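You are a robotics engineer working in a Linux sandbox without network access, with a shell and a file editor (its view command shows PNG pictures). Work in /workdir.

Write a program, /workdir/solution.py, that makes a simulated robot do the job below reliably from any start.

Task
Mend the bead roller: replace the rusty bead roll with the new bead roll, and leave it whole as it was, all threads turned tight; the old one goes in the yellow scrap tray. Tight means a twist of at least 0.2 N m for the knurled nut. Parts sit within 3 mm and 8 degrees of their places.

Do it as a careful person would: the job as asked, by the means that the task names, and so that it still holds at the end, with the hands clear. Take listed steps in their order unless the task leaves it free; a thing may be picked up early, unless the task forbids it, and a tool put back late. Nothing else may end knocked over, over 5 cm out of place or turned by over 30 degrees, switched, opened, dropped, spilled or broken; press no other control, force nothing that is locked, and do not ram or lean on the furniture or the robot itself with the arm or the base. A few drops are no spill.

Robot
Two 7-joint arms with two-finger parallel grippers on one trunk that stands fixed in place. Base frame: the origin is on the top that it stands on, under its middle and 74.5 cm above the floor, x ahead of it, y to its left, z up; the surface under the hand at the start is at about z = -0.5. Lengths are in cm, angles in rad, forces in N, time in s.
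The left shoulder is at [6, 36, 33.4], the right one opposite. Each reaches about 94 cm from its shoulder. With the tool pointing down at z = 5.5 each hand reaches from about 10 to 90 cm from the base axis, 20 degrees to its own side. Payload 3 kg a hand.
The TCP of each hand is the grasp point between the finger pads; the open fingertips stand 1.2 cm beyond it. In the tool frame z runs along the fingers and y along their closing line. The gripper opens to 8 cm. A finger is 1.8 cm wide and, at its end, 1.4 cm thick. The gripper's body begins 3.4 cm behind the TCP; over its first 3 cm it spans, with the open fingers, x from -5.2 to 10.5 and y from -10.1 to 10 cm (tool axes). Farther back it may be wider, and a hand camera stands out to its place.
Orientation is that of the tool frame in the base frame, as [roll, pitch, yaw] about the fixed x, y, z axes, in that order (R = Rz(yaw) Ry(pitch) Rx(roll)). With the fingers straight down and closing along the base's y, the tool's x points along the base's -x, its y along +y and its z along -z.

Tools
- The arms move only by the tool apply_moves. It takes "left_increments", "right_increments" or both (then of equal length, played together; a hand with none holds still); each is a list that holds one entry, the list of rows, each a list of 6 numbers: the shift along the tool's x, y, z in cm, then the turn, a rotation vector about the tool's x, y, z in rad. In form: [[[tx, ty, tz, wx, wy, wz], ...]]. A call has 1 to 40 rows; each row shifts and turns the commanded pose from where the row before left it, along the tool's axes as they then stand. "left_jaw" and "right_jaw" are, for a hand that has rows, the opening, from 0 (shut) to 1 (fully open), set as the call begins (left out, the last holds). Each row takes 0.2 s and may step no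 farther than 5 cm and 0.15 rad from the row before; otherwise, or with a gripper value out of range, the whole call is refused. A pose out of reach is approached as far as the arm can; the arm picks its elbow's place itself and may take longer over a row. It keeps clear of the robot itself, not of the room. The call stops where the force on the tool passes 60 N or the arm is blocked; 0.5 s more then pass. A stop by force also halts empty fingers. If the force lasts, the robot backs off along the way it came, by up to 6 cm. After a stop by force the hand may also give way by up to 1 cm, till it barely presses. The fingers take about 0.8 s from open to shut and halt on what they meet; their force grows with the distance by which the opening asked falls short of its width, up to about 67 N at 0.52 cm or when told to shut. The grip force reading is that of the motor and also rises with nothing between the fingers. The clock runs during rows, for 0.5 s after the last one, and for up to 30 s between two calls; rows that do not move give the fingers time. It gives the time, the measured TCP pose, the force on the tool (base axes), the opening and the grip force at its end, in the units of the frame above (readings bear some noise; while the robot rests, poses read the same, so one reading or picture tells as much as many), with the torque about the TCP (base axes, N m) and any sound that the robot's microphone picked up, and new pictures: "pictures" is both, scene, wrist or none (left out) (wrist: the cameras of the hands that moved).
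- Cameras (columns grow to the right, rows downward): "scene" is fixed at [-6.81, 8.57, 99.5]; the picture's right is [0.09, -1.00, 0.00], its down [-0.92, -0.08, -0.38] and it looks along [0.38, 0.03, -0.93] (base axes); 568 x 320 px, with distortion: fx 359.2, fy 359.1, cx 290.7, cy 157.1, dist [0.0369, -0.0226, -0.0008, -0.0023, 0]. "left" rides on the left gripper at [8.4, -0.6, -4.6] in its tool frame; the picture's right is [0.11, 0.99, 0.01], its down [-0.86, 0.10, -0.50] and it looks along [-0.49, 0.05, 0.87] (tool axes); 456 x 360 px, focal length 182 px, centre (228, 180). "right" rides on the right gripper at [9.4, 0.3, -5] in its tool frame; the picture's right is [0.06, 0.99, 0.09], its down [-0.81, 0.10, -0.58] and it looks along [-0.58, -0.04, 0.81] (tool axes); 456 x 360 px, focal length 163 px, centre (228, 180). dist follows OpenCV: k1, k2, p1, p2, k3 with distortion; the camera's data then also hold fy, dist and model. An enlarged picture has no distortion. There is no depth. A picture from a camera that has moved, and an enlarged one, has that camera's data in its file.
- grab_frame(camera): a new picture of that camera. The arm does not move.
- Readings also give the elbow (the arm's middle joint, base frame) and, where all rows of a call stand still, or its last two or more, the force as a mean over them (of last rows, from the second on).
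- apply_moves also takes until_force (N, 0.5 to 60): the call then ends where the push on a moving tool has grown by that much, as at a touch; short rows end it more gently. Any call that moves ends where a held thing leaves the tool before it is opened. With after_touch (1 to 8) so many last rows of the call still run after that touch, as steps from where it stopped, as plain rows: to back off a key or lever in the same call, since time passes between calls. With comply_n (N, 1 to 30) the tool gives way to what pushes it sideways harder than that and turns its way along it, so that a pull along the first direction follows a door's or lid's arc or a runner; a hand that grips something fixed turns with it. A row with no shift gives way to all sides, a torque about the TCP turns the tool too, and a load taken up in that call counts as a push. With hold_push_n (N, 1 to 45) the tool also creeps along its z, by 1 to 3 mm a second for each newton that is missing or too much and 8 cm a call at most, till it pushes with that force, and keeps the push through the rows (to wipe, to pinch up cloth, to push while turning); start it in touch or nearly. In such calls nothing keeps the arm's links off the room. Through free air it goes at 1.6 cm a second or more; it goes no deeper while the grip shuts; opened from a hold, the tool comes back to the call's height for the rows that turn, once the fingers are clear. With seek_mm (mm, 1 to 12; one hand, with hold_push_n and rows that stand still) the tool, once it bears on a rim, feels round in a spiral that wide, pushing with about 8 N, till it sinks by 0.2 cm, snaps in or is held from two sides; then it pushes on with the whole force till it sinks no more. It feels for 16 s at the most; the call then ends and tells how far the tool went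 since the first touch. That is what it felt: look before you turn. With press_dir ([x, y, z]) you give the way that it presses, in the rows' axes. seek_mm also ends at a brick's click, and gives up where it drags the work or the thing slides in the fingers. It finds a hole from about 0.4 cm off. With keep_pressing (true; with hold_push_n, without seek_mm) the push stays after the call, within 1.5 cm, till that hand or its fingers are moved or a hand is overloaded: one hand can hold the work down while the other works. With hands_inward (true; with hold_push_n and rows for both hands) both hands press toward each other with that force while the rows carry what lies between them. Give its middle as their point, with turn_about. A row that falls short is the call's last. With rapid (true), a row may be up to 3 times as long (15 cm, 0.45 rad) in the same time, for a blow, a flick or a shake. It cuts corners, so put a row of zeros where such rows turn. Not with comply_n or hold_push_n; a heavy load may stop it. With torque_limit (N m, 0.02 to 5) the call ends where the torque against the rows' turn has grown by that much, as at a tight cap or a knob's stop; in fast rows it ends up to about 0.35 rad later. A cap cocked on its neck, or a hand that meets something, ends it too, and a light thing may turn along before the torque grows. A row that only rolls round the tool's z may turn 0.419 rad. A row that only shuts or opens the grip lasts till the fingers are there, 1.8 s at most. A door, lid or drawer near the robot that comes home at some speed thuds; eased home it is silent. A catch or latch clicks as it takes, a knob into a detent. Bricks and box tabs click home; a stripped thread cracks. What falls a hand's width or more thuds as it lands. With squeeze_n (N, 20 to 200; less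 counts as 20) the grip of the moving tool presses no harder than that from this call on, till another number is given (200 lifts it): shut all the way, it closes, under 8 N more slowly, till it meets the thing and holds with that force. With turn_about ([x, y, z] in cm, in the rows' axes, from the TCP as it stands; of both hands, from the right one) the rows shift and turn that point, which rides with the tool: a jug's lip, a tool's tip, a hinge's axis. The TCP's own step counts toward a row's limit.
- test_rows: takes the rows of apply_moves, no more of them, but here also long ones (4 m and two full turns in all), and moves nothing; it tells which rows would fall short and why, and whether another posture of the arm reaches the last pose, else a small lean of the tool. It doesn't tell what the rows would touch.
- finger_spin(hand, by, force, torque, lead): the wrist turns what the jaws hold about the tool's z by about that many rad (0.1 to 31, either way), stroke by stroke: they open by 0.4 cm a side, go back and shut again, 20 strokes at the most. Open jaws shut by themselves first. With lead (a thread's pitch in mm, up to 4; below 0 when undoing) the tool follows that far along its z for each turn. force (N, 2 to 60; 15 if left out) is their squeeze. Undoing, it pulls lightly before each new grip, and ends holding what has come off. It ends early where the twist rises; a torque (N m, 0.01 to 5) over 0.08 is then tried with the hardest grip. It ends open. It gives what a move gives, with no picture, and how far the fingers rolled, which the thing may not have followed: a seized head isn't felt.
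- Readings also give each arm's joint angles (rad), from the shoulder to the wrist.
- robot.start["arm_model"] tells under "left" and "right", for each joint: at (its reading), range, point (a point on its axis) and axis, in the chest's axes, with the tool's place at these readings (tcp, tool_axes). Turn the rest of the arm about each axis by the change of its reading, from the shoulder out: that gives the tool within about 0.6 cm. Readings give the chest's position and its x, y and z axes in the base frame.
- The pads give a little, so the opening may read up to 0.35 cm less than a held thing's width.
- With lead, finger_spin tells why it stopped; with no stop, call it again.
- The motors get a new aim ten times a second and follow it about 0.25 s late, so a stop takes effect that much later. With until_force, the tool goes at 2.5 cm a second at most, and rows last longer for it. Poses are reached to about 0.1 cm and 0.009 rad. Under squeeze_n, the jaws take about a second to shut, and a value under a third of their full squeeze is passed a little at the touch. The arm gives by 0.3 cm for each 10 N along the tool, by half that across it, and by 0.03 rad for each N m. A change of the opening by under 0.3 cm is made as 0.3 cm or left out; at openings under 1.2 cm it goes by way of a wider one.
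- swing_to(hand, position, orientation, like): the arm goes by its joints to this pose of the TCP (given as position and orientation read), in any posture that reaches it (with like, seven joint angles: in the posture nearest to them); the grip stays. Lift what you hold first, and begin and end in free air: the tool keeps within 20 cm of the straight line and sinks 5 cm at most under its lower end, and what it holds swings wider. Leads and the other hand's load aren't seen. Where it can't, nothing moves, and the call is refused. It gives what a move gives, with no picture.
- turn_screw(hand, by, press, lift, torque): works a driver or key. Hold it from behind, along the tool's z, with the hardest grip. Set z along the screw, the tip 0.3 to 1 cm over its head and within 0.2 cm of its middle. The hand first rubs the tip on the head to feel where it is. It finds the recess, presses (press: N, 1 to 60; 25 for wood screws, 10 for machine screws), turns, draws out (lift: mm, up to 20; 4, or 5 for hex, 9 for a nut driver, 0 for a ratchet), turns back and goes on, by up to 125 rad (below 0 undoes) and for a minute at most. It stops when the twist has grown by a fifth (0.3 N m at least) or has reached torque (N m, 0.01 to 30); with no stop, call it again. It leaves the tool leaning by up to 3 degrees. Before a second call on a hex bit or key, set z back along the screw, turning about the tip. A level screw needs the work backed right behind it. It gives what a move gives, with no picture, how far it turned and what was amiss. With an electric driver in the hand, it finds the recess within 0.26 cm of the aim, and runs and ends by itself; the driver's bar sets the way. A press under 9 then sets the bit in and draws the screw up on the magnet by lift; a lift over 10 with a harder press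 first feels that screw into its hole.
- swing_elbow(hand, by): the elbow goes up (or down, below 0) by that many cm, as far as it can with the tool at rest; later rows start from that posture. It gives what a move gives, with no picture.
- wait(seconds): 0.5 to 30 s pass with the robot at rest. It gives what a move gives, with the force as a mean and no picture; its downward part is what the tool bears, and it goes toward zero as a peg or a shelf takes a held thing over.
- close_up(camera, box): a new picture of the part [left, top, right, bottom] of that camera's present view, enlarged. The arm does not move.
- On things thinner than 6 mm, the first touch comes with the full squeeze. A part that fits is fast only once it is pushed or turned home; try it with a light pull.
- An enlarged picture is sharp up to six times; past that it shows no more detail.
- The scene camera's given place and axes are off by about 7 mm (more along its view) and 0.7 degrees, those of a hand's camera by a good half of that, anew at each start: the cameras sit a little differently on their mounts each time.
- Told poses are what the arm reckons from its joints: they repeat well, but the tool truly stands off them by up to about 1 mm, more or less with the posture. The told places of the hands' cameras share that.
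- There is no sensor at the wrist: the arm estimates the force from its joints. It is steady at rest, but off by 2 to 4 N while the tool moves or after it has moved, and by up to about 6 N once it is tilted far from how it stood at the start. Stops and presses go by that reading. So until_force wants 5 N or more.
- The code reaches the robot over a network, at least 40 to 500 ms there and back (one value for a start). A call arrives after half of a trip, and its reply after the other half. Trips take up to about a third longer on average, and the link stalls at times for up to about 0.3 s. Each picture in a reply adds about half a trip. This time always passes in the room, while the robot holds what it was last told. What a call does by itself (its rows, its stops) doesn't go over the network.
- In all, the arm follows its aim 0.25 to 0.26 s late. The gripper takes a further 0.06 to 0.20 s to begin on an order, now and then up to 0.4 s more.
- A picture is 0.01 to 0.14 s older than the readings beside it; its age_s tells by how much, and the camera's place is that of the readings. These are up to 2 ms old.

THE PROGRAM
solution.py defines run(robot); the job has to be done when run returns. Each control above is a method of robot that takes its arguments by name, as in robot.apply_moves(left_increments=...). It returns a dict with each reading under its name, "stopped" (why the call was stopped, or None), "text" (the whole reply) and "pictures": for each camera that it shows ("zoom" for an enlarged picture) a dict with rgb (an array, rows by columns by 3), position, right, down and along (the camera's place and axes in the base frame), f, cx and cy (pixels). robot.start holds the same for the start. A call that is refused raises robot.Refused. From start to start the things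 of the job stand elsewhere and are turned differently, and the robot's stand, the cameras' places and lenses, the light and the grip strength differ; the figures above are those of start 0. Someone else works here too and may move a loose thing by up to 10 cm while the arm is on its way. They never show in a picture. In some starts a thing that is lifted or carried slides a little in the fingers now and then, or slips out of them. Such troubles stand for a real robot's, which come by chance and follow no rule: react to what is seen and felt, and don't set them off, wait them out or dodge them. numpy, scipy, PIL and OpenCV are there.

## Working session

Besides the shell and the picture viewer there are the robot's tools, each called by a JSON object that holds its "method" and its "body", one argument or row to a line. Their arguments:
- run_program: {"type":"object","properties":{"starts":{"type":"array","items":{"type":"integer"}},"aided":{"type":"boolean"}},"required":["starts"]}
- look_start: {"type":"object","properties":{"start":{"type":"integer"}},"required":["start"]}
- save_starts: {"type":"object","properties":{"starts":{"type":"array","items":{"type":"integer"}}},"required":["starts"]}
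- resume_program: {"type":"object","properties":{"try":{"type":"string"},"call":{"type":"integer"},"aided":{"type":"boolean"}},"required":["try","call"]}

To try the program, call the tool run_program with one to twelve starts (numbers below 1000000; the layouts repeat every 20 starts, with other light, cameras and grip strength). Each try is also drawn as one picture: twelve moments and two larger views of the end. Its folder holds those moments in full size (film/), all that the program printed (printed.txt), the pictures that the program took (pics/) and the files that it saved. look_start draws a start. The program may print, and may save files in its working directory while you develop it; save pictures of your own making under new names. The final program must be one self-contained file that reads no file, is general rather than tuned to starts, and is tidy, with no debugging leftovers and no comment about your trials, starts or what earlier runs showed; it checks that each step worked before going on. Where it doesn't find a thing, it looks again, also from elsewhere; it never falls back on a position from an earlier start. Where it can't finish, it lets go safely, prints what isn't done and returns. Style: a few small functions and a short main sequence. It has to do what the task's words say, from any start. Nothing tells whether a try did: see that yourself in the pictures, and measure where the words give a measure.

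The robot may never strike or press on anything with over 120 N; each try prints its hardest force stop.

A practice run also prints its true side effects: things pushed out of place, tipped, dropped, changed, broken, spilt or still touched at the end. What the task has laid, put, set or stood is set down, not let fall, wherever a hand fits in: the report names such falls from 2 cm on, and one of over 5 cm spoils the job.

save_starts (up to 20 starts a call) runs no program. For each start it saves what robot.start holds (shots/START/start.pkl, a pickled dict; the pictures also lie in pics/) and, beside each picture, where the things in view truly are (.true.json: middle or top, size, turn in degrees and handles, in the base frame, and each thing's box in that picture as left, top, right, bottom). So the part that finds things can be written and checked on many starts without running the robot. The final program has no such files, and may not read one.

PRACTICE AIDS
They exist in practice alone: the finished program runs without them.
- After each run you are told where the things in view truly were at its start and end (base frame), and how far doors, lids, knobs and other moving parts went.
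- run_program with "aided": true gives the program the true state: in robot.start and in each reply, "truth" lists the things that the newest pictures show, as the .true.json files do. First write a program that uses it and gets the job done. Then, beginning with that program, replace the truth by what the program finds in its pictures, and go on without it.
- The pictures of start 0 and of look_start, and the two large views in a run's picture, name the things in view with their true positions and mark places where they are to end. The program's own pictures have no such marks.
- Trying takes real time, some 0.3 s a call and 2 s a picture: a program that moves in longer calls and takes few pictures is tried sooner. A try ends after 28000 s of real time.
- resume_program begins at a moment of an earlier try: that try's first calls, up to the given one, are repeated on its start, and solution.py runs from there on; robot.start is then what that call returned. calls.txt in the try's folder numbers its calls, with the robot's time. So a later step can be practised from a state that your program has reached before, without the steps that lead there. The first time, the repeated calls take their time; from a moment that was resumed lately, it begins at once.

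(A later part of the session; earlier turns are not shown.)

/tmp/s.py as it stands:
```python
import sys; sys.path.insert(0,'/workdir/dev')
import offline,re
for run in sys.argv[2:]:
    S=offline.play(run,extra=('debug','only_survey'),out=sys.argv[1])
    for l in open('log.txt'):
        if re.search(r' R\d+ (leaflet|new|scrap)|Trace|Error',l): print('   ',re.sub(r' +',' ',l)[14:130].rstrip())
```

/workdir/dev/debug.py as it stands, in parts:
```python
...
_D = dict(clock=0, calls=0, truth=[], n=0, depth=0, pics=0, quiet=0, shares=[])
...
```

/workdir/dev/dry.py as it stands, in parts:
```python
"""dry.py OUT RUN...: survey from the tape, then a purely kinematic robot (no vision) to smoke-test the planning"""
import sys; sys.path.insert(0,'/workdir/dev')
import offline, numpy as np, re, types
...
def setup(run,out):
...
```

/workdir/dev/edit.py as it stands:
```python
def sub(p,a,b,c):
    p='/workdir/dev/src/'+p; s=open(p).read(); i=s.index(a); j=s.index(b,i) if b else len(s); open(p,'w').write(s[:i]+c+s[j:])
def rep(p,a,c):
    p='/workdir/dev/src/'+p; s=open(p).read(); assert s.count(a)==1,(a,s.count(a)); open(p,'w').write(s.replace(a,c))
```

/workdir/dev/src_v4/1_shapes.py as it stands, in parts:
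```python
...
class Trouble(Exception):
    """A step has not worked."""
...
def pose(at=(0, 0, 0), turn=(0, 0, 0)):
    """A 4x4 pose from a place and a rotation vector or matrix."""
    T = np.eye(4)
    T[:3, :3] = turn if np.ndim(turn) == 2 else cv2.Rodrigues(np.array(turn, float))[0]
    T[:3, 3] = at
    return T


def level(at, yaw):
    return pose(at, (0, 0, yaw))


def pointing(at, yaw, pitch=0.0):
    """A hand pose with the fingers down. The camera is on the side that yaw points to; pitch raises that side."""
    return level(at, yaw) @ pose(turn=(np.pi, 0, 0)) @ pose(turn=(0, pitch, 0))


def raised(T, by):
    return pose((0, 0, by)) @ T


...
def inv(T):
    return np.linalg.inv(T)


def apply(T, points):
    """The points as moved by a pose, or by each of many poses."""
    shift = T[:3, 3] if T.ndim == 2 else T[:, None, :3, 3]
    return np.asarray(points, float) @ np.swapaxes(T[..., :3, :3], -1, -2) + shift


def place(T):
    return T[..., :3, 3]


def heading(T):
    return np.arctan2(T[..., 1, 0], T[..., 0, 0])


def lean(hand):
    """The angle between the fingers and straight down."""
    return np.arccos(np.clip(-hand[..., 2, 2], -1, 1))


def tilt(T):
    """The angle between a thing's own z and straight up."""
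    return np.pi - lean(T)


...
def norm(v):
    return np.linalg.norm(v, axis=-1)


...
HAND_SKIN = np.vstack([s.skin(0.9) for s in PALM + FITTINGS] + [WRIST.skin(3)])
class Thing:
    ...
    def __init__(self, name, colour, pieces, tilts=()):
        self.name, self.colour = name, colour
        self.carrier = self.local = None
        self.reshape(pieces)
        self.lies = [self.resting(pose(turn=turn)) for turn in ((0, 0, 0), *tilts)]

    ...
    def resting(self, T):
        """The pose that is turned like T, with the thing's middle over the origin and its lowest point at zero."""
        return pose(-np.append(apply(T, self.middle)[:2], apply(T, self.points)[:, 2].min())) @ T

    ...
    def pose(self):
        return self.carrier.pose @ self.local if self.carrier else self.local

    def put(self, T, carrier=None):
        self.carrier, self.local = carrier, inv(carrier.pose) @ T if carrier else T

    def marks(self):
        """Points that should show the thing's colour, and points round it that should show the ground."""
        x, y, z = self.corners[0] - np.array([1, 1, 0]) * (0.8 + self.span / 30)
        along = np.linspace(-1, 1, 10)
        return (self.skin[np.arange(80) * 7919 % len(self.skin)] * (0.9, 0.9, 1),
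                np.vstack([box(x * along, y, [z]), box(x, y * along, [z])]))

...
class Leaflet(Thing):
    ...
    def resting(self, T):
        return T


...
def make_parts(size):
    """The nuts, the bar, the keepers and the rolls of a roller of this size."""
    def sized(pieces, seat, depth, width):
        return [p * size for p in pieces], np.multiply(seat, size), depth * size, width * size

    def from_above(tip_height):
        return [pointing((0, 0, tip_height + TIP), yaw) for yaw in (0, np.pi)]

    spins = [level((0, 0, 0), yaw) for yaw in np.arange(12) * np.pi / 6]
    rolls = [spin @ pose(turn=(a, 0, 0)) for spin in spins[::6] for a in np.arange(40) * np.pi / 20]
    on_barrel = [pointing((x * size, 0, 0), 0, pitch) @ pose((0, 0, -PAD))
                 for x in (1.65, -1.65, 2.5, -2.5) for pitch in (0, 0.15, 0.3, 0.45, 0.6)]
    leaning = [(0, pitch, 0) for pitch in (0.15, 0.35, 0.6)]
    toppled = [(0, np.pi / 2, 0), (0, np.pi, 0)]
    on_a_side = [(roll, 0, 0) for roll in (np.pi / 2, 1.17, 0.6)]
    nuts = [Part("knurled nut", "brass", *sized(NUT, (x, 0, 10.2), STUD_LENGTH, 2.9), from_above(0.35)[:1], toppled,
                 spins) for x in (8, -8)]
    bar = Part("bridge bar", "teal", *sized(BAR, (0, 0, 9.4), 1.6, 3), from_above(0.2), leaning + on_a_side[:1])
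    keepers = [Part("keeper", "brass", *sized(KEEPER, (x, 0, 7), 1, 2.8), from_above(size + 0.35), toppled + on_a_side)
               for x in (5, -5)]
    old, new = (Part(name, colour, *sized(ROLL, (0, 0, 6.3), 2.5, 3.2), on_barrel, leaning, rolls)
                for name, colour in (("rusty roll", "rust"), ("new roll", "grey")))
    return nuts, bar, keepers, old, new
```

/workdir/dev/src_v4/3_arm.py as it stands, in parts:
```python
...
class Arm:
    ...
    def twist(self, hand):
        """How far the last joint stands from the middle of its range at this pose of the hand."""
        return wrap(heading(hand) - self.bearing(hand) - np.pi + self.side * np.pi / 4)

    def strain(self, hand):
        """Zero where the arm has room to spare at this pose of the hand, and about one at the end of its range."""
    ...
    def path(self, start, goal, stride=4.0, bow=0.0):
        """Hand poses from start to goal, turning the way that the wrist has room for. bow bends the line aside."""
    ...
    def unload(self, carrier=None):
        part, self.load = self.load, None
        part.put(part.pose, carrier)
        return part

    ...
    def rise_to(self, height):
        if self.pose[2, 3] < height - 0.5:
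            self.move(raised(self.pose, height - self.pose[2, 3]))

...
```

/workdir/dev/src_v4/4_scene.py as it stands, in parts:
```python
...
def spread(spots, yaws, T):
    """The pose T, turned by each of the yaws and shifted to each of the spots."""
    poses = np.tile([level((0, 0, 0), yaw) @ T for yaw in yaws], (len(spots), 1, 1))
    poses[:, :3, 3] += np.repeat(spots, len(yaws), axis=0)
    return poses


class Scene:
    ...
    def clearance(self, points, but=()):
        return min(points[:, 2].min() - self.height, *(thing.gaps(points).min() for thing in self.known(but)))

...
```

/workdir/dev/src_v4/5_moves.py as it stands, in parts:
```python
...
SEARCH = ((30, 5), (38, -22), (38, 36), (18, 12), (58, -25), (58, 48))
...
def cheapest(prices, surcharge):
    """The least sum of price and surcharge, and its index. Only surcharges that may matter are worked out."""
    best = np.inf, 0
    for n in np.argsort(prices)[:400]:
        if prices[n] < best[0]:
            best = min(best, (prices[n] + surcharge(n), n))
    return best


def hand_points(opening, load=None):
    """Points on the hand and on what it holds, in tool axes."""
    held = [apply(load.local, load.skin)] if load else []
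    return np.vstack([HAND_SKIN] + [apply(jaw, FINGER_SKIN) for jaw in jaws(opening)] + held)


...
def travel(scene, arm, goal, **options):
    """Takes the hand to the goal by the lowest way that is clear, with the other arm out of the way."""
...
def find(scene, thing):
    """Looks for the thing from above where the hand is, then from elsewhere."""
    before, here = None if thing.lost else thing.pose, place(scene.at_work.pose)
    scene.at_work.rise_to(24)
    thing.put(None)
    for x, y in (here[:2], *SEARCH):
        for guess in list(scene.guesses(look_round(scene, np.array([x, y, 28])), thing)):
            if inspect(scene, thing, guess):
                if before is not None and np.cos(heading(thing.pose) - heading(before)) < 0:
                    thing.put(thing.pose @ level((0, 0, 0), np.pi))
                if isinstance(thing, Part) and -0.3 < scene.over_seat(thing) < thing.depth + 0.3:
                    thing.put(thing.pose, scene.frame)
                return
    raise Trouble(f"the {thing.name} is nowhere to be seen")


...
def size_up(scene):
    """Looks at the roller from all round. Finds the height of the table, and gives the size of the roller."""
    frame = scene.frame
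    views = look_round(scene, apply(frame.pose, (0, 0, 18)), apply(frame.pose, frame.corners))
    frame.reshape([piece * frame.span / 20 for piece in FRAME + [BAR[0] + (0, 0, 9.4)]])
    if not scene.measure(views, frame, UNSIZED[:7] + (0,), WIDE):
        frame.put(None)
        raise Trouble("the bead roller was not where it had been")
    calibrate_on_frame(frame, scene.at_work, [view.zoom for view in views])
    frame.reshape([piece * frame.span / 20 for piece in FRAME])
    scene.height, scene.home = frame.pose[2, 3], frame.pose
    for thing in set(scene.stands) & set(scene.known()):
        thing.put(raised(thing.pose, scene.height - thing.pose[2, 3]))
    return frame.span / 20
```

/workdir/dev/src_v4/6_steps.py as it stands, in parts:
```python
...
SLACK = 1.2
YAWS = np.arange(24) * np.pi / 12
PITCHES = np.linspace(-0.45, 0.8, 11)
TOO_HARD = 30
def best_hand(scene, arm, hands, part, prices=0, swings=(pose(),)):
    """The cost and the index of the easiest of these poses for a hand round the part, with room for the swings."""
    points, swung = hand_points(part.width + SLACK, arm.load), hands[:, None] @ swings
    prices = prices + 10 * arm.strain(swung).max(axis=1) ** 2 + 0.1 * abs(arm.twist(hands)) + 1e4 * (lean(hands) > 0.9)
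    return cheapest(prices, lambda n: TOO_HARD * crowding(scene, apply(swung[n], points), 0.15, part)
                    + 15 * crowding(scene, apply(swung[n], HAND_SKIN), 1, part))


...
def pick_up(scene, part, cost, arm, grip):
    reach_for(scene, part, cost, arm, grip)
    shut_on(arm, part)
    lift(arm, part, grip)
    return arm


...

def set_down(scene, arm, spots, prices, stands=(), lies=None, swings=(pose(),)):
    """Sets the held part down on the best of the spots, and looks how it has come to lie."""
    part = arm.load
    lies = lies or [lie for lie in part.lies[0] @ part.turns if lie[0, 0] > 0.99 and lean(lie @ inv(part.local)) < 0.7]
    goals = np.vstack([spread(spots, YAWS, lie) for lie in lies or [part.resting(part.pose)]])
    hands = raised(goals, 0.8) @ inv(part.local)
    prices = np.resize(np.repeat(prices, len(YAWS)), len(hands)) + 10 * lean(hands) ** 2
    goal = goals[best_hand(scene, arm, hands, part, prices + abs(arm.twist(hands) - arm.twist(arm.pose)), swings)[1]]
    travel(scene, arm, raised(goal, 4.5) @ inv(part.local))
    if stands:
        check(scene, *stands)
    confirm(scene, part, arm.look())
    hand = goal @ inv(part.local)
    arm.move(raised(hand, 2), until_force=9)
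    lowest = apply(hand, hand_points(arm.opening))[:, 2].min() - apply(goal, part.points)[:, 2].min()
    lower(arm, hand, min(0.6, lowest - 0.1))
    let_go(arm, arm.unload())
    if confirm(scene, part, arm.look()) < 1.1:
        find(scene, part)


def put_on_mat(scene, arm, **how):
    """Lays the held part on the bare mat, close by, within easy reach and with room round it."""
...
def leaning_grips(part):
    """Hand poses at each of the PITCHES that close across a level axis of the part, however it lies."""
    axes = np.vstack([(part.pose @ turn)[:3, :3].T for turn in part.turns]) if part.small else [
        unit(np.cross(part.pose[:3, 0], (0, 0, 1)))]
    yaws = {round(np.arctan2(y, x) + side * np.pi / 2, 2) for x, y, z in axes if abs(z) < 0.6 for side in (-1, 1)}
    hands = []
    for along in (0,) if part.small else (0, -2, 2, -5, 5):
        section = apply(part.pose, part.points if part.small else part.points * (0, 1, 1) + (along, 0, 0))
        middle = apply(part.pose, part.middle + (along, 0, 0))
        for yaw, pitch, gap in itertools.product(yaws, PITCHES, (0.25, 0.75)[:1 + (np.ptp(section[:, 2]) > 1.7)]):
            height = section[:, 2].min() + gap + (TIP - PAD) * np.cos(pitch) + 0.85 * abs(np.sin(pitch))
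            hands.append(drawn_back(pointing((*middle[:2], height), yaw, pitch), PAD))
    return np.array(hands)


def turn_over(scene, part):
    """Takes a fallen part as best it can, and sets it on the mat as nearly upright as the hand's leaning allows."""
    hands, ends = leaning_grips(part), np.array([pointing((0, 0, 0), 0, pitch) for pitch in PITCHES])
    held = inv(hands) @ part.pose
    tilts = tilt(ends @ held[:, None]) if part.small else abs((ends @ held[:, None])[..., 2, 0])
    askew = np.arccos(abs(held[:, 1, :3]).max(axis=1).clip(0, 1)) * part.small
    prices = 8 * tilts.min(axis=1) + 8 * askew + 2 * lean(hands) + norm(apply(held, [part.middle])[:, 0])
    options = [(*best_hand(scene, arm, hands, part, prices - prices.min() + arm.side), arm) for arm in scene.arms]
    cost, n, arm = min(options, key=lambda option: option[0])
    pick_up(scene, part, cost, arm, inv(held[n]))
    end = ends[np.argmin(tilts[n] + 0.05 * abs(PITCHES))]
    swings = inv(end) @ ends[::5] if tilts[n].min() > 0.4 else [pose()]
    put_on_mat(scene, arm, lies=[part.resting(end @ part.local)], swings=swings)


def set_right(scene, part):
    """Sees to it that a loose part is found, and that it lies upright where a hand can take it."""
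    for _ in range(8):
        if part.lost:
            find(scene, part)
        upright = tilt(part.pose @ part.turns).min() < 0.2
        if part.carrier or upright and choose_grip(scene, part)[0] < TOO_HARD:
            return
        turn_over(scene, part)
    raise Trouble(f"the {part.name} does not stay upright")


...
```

View /tmp/m.png

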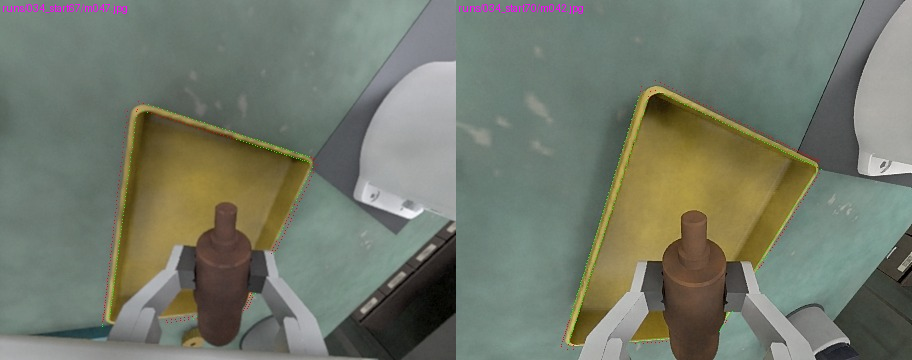

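```bash
cd /workdir && python3 - <<'EOF'
import sys; sys.path.insert(0,'/workdir/dev')
from edit import *
rep('1_shapes.py','''    toppled = [(0, np.pi / 2, 0), (0, np.pi, 0)]
    on_a_side = [(roll, 0, 0) for roll in (np.pi / 2, 1.17, 0.6)]''','''    toppled = [(0, n * np.pi / 4, 0) for n in (1, 2, 3, 4)]
    on_a_side = [(roll, 0, 0) for roll in (np.pi / 2, 1.17, 0.6, 2.3)]''')
rep('6_steps.py','PITCHES = np.linspace(-0.45, 0.8, 11)','PITCHES = np.linspace(-0.575, 0.925, 13)')
rep('6_steps.py','1e4 * (lean(hands) > 0.9)','1e4 * (lean(hands) > 1)')
sub('6_steps.py','def set_down(','    travel(scene, arm, raised(goal, 4.5)','''def headroom(part, hands):
    """How far hands that open round the part may sink from these poses before they come too near a floor at zero."""
    return np.minimum(apply(hands, hand_points(part.width + SLACK))[..., 2].min(axis=-1) - 0.1,
                      apply(hands, HAND_SKIN)[..., 2].min(axis=-1) - 0.4)


def set_down(scene, arm, spots, prices, stands=(), lies=None, swings=(pose(),)):
    """Sets the held part down on the best of the spots, and looks how it has come to lie."""
    part = arm.load
    lies = lies or [lie for lie in part.lies[0] @ part.turns if lie[0, 0] > 0.99 and lean(lie @ inv(part.local)) < 0.7]
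    lies = lies or [part.resting(part.pose)]
    goals = np.vstack([spread(spots, YAWS, lie) for lie in lies])
    hands = raised(goals, 0.8) @ inv(part.local)
    prices = np.repeat(prices - 10 * headroom(part, lies @ inv(part.local)).clip(None, 0)[:, None], len(YAWS))
    prices += 10 * lean(hands) ** 2 + abs(arm.twist(hands) - arm.twist(arm.pose))
    goal = goals[best_hand(scene, arm, hands, part, prices, swings)[1]]
''')
rep('6_steps.py','''    lowest = apply(hand, hand_points(arm.opening))[:, 2].min() - apply(goal, part.points)[:, 2].min()
    lower(arm, hand, min(0.6, lowest - 0.1))
''','''    lower(arm, hand, min(0.6, headroom(part, part.resting(goal) @ inv(part.local))))
''')
rep('6_steps.py','''that close across a level axis of the part, however it lies."""''','''that close across the part, however it lies."""''')
rep('6_steps.py','''for side in (-1, 1)}
    hands = []''','''for side in (-1, 1)}
    yaws.update(YAWS if part.small else ())
    hands = []''')
sub('6_steps.py','    tilts = tilt(ends @ held','def set_right','''    points = apply(held, part.points)
    tilts = tilt(ends @ held[:, None]) if part.small else abs((ends @ held[:, None])[..., 2, 0])
    gaps = ((points @ ends[:, 2, :3].T).min(axis=1) - headroom(part, ends)).clip(0)
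    outcomes = 8 * tilts + 60 * (tilts - 1.7).clip(0) + 10 * gaps + 0.4 * abs(PITCHES)
    askew = np.min([np.arccos(abs((held @ turn)[:, 1, :3]).max(axis=1).clip(0, 1)) for turn in part.turns], axis=0)
    prices = (outcomes.min(axis=1) + 15 * askew * part.small + 2 * lean(hands) + norm(points.mean(axis=1))
              + 100 * (abs(points[..., 1]).max(axis=1) + 0.15 - (part.width + SLACK) / 2).clip(0))
    options = [(*best_hand(scene, arm, hands, part, prices + arm.side), arm) for arm in scene.arms]
    cost, n, arm = min(options, key=lambda option: option[0])
    pick_up(scene, part, cost - prices[n], arm, inv(held[n]))
    end = outcomes[n].argmin()
    swings = [pose(), *inv(ends[end]) @ ends[1::5]] if tilts[n, end] > 0.4 else [pose()]
    put_on_mat(scene, arm, lies=[part.resting(ends[end] @ part.local)], swings=swings)


''')
rep('5_moves.py','np.argsort(prices)[:400]','np.argsort(prices)[:600]')
EOF
cat > dev/state.py <<'EOF'
"""scene after the survey of a run, with a kinematic robot; helpers to pose parts by hand"""
import sys; sys.path.insert(0,'/workdir/dev')
import dry, numpy as np, time
def start(run,out='off'):
    S,scene,parts,kin=dry.setup(run,out)
    def pick(scene,part,cost,arm,grip):
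        h=part.pose@grip; print(' pick %.1f'%cost,arm.name,'pitch %.2f'%np.arcsin(h[2,0]),'yaw %.0f'%np.degrees(S.heading(h)),'clear %.2f'%scene.clearance(S.apply(h,S.hand_points(part.width+S.SLACK)),[part]),'strain %.1f'%arm.strain(h),end='')
        return pick0(scene,part,cost,arm,grip)
    pick0=S.pick_up; S.pick_up=pick
    def go(part,xy,turn,yaw=0,z=None):
        part.put(S.level((*xy,scene.height if z is None else z),yaw)@part.resting(S.pose(turn=turn))); t=time.process_time(); print(part.name,xy,np.round(turn,1),end='')
        try: S.turn_over(scene,part); print(' -> tilt %.0f'%np.degrees(S.tilt(part.pose)),'gap %.2f'%(S.apply(part.pose,part.points)[:,2].min()-scene.height),S.place(part.pose)[:2].round(),'%.0fs'%(time.process_time()-t))
        except S.Trouble as e: print(' ',e)
        part.put(None)
    lower=S.lower.__closure__[0].cell_contents; S.lower=lambda arm,hand,beyond=0: lower(arm,hand,min(0,beyond))
    return S,scene,parts,go
EOF
cat > /tmp/t3.py <<'EOF'
import sys; sys.path.insert(0,'/workdir/dev')
from state import *
S,scene,(nuts,bar,keepers,old,new),go=start('034_start63')
go(nuts[0],(36,3),(0,np.pi,0)); go(nuts[0],(36,3),(0,np.pi/2,0),.4); go(keepers[0],(36,3),(0,np.pi,0),1); go(keepers[0],(36,3),(np.pi/2,0,0),1)
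go(nuts[0],(45.3,8.6),(0,np.pi,0)); go(nuts[0],(45.8,8.6),(0,np.pi/2,0),.2)
keepers[1].put(S.level((36,5.9,scene.height),.78))
for yaw in (-2.3,.7,1.3): go(keepers[0],(45.6,8.6),(2.3,0,0),yaw)
go(new,(50,-25),(0,.15,0),1); go(bar,(50,-25),(np.pi/2,0,0),1)
EOF
python3 /tmp/t3.py
```

```text
knurled nut (36, 3) [0.  3.1 0. ] pick 0.9 right pitch -0.45 yaw -90 clear 0.27 strain 0.0 -> tilt 101 gap 0.42 [ 50. -15.] 8s
knurled nut (36, 3) [0.  1.6 0. ] pick -0.9 right pitch 0.55 yaw -157 clear 0.57 strain 0.0 -> tilt 33 gap 0.00 [36.  3.] 12s
keeper (36, 3) [0.  3.1 0. ] pick -0.9 right pitch -0.45 yaw -45 clear 0.24 strain 0.0 -> tilt 101 gap 0.22 [ 50. -14.] 12s
keeper (36, 3) [1.6 0.  0. ] pick -0.9 right pitch -0.33 yaw -33 clear 0.16 strain 0.0 -> tilt 26 gap 0.00 [ 51. -15.] 4s
knurled nut (45.3, 8.6) [0.  3.1 0. ] pick -0.5 right pitch -0.45 yaw 180 clear 0.27 strain 0.2 -> tilt 101 gap 0.42 [ 55. -15.] 7s
knurled nut (45.8, 8.6) [0.  1.6 0. ] pick -0.9 right pitch 0.68 yaw 0 clear 0.19 strain 0.0 -> tilt 83 gap 0.00 [ 50. -15.] 8s
keeper (45.6, 8.6) [2.3 0.  0. ] pick 12.2 right pitch 0.80 yaw -15 clear 0.05 strain 0.0 -> tilt 65 gap 0.00 [ 51. -16.] 3s
keeper (45.6, 8.6) [2.3 0.  0. ] pick 12.2 right pitch 0.80 yaw -15 clear 0.05 strain 0.0 -> tilt 126 gap 0.04 [ 51. -14.] 5s
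keeper (45.6, 8.6) [2.3 0.  0. ] pick -0.9 right pitch 0.68 yaw 0 clear 0.59 strain 0.0 -> tilt 118 gap 0.09 [ 50. -14.] 3s
new roll (50, -25) [0.  0.2 0. ] pick -1.0 right pitch 0.05 yaw -123 clear 1.02 strain 0.0 -> tilt 1 gap -0.00 [ 54. -24.] 0s
bridge bar (50, -25) [1.6 0.  0. ] pick -1.0 right pitch 0.05 yaw -123 clear 0.25 strain 0.0 -> tilt 90 gap -0.00 [ 54. -27.] 0s
```

```bash
cd /workdir && python3 - <<'EOF'
import sys; sys.path.insert(0,'/workdir/dev')
from edit import *
sub('6_steps.py','    hands, ends = leaning_grips(part)','    options = [(*best_hand','''    hands = leaning_grips(part)
    ends = np.array([pointing((0, 0, 0), 0, pitch) for pitch in PITCHES]
                    + [pose(turn=(np.pi + roll, 0, 0)) for roll in (-0.35, 0.35)])
    held = inv(hands) @ part.pose
    points, axes, ups = apply(held, part.points), (held[:, None] @ part.turns)[..., :3, :3], ends[:, 2, :3].T
    tilts = np.arccos((axes[..., 2] @ ups).max(axis=1).clip(-1, 1))
    gaps = ((points @ ups).min(axis=1) - headroom(part, ends)).clip(0)
    outcomes = 12 * tilts + 60 * (tilts - (1.7 if part.small else 1.2)).clip(0) + 10 * gaps + 0.4 * lean(ends)
    askew = np.arccos(abs(axes[..., 1, :]).max(axis=(1, 2)).clip(0, 1))
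    too_wide = (abs(points[..., 1]).max(axis=1) + 0.15 - (part.width + SLACK) / 2).clip(0)
    prices = outcomes.min(axis=1) + 15 * askew + 100 * too_wide + 2 * lean(hands) + norm(points.mean(axis=1))
''')
rep('6_steps.py','ends[1::5]]','ends[1:-2:5]]')
rep('1_shapes.py','''        self.carrier = self.local = None
''','''        self.carrier = self.local = self.last_seen = None
''')
rep('1_shapes.py','''    def marks(self):
        """Points that should''','''    def lose(self):
        if not self.lost:
            self.last_seen = self.pose
        self.put(None)

    def marks(self):
        """Points that should''')
rep('5_moves.py','''    before, here = None if thing.lost else thing.pose, place(scene.at_work.pose)
    scene.at_work.rise_to(24)
    thing.put(None)
    for x, y in (here[:2], *SEARCH):''','''    scene.at_work.rise_to(24)
    thing.lose()
    for x, y in (scene.at_work.pose[:2, 3], *SEARCH):''')
rep('5_moves.py','if before is not None and np.cos(heading(thing.pose) - heading(before)) < 0:','if thing.last_seen is not None and np.cos(heading(thing.pose) - heading(thing.last_seen)) < 0:')
import glob
for f in glob.glob('/workdir/dev/src/[356]*.py'):
    s=open(f).read(); open(f,'w').write(s.replace('part.put(None)','part.lose()').replace('frame.put(None)','frame.lose()'))
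EOF
cat > dev/drops.py <<'EOF'

# practice probe: lets each part fall once per step somewhere along its (planned, clear) way, to exercise the recovery
_rng = np.random.default_rng(); _follow = Arm.follow; _attempt = attempt
def attempt(step, scene, *parts):
    _D['drop'] = True
    return _attempt(step, scene, *parts)
def _f(self, poses, **options):
    if self.load and _D['drop'] and not options and len(poses) >= 3 and norm(place(poses[0] - poses[-1])[:2]) > 6:
        _D['drop'] = False; k = int(_rng.integers(0, len(poses) + 1))
        if k: _follow(self, poses[:k])
        part = self.unload(); part.lose()
        _follow(self, poses[k:k + 2], opening=part.width + 0.8)
        raise Trouble('DROP ' + part.name[:3])
    return _follow(self, poses, **options)
Arm.follow = _f
import builtins as _b
def print(*a, **k):
    if 'file' in k or 'DROP' not in str(a): _b.print(*a, **k)
EOF
python3 /tmp/t3.py & python3 dev/dry.py off2 034_start70 2>&1 | cut -c1-300; wait; grep -A3 '> lower' runs/off2/log.txt | grep '= lower' | awk '{printf "%s ", $NF}'; python3 dev/build.py debug drops
```

```text
034_start70 1.8r 1.3r 0.2r 0.2r 0.2r 4.2r 3.6l 0.2r 0.2r 0.2r 0.1r 1.9r 0.0r 2.1r | knu[18  0] knu[39 -3] bri[ 48 -21] kee[15  9] kee[33 27] | clear (0.93, 0.0, 41) strain (3.03, 0.47, 98)
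knurled nut (36, 3) [0.  3.1 0. ] pick 0.9 right pitch -0.45 yaw -90 clear 0.27 strain 0.0 -> tilt 101 gap 0.42 [ 50. -15.] 7s
knurled nut (36, 3) [0.  1.6 0. ] pick -0.9 right pitch 0.55 yaw -157 clear 0.57 strain 0.0 -> tilt 33 gap 0.00 [36.  3.] 11s
keeper (36, 3) [0.  3.1 0. ] pick -0.9 right pitch -0.45 yaw -45 clear 0.24 strain 0.0 -> tilt 101 gap 0.22 [ 50. -14.] 12s
keeper (36, 3) [1.6 0.  0. ] pick -0.9 right pitch -0.33 yaw -33 clear 0.16 strain 0.0 -> tilt 26 gap 0.00 [ 51. -15.] 4s
knurled nut (45.3, 8.6) [0.  3.1 0. ] pick -0.5 right pitch -0.45 yaw 180 clear 0.27 strain 0.2 -> tilt 101 gap 0.42 [ 55. -15.] 7s
knurled nut (45.8, 8.6) [0.  1.6 0. ] pick -0.9 right pitch 0.68 yaw 0 clear 0.40 strain 0.0 -> tilt 76 gap 0.09 [ 50. -15.] 8s
keeper (45.6, 8.6) [2.3 0.  0. ] pick 12.2 right pitch 0.80 yaw -15 clear 0.05 strain 0.0 -> tilt 65 gap 0.00 [ 51. -16.] 3s
keeper (45.6, 8.6) [2.3 0.  0. ] pick 12.2 right pitch 0.80 yaw -15 clear 0.05 strain 0.0 -> tilt 126 gap 0.04 [ 51. -14.] 5s
keeper (45.6, 8.6) [2.3 0.  0. ] pick -0.9 right pitch 0.68 yaw 0 clear 0.59 strain 0.0 -> tilt 118 gap 0.09 [ 50. -14.] 3s
new roll (50, -25) [0.  0.2 0. ] pick -1.0 right pitch 0.05 yaw -123 clear 1.02 strain 0.0 -> tilt 1 gap -0.00 [ 54. -24.] 0s
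bridge bar (50, -25) [1.6 0.  0. ] pick -1.0 right pitch 0.18 yaw -123 clear 0.26 strain 0.0 -> tilt 70 gap 0.00 [ 54. -27.] 2s
-0.0 -0.0 -0.0 -0.0 -0.0 0.0 -0.0 0.0 -0.0 -0.0 -0.0 0.0 1576 lines
```

```bash
cd /workdir && wc -l dev/src/*.py && cat dev/build.py && ls runs | tail -5
```

```text
  305 dev/src/1_shapes.py
  206 dev/src/2_pictures.py
  116 dev/src/3_arm.py
  209 dev/src/4_scene.py
  158 dev/src/5_moves.py
  458 dev/src/6_steps.py
 1452 total
import sys,glob
fs=sorted(glob.glob('/workdir/dev/src/*.py'))+['/workdir/dev/%s.py'%a for a in sys.argv[1:]]
s=''.join(open(f).read() for f in fs); compile(s,'solution.py','exec'); open('/workdir/solution.py','w').write(s); print(s.count('\n'),'lines')
off_start5
off_start53
off_start55
off_start59
off_start6
```

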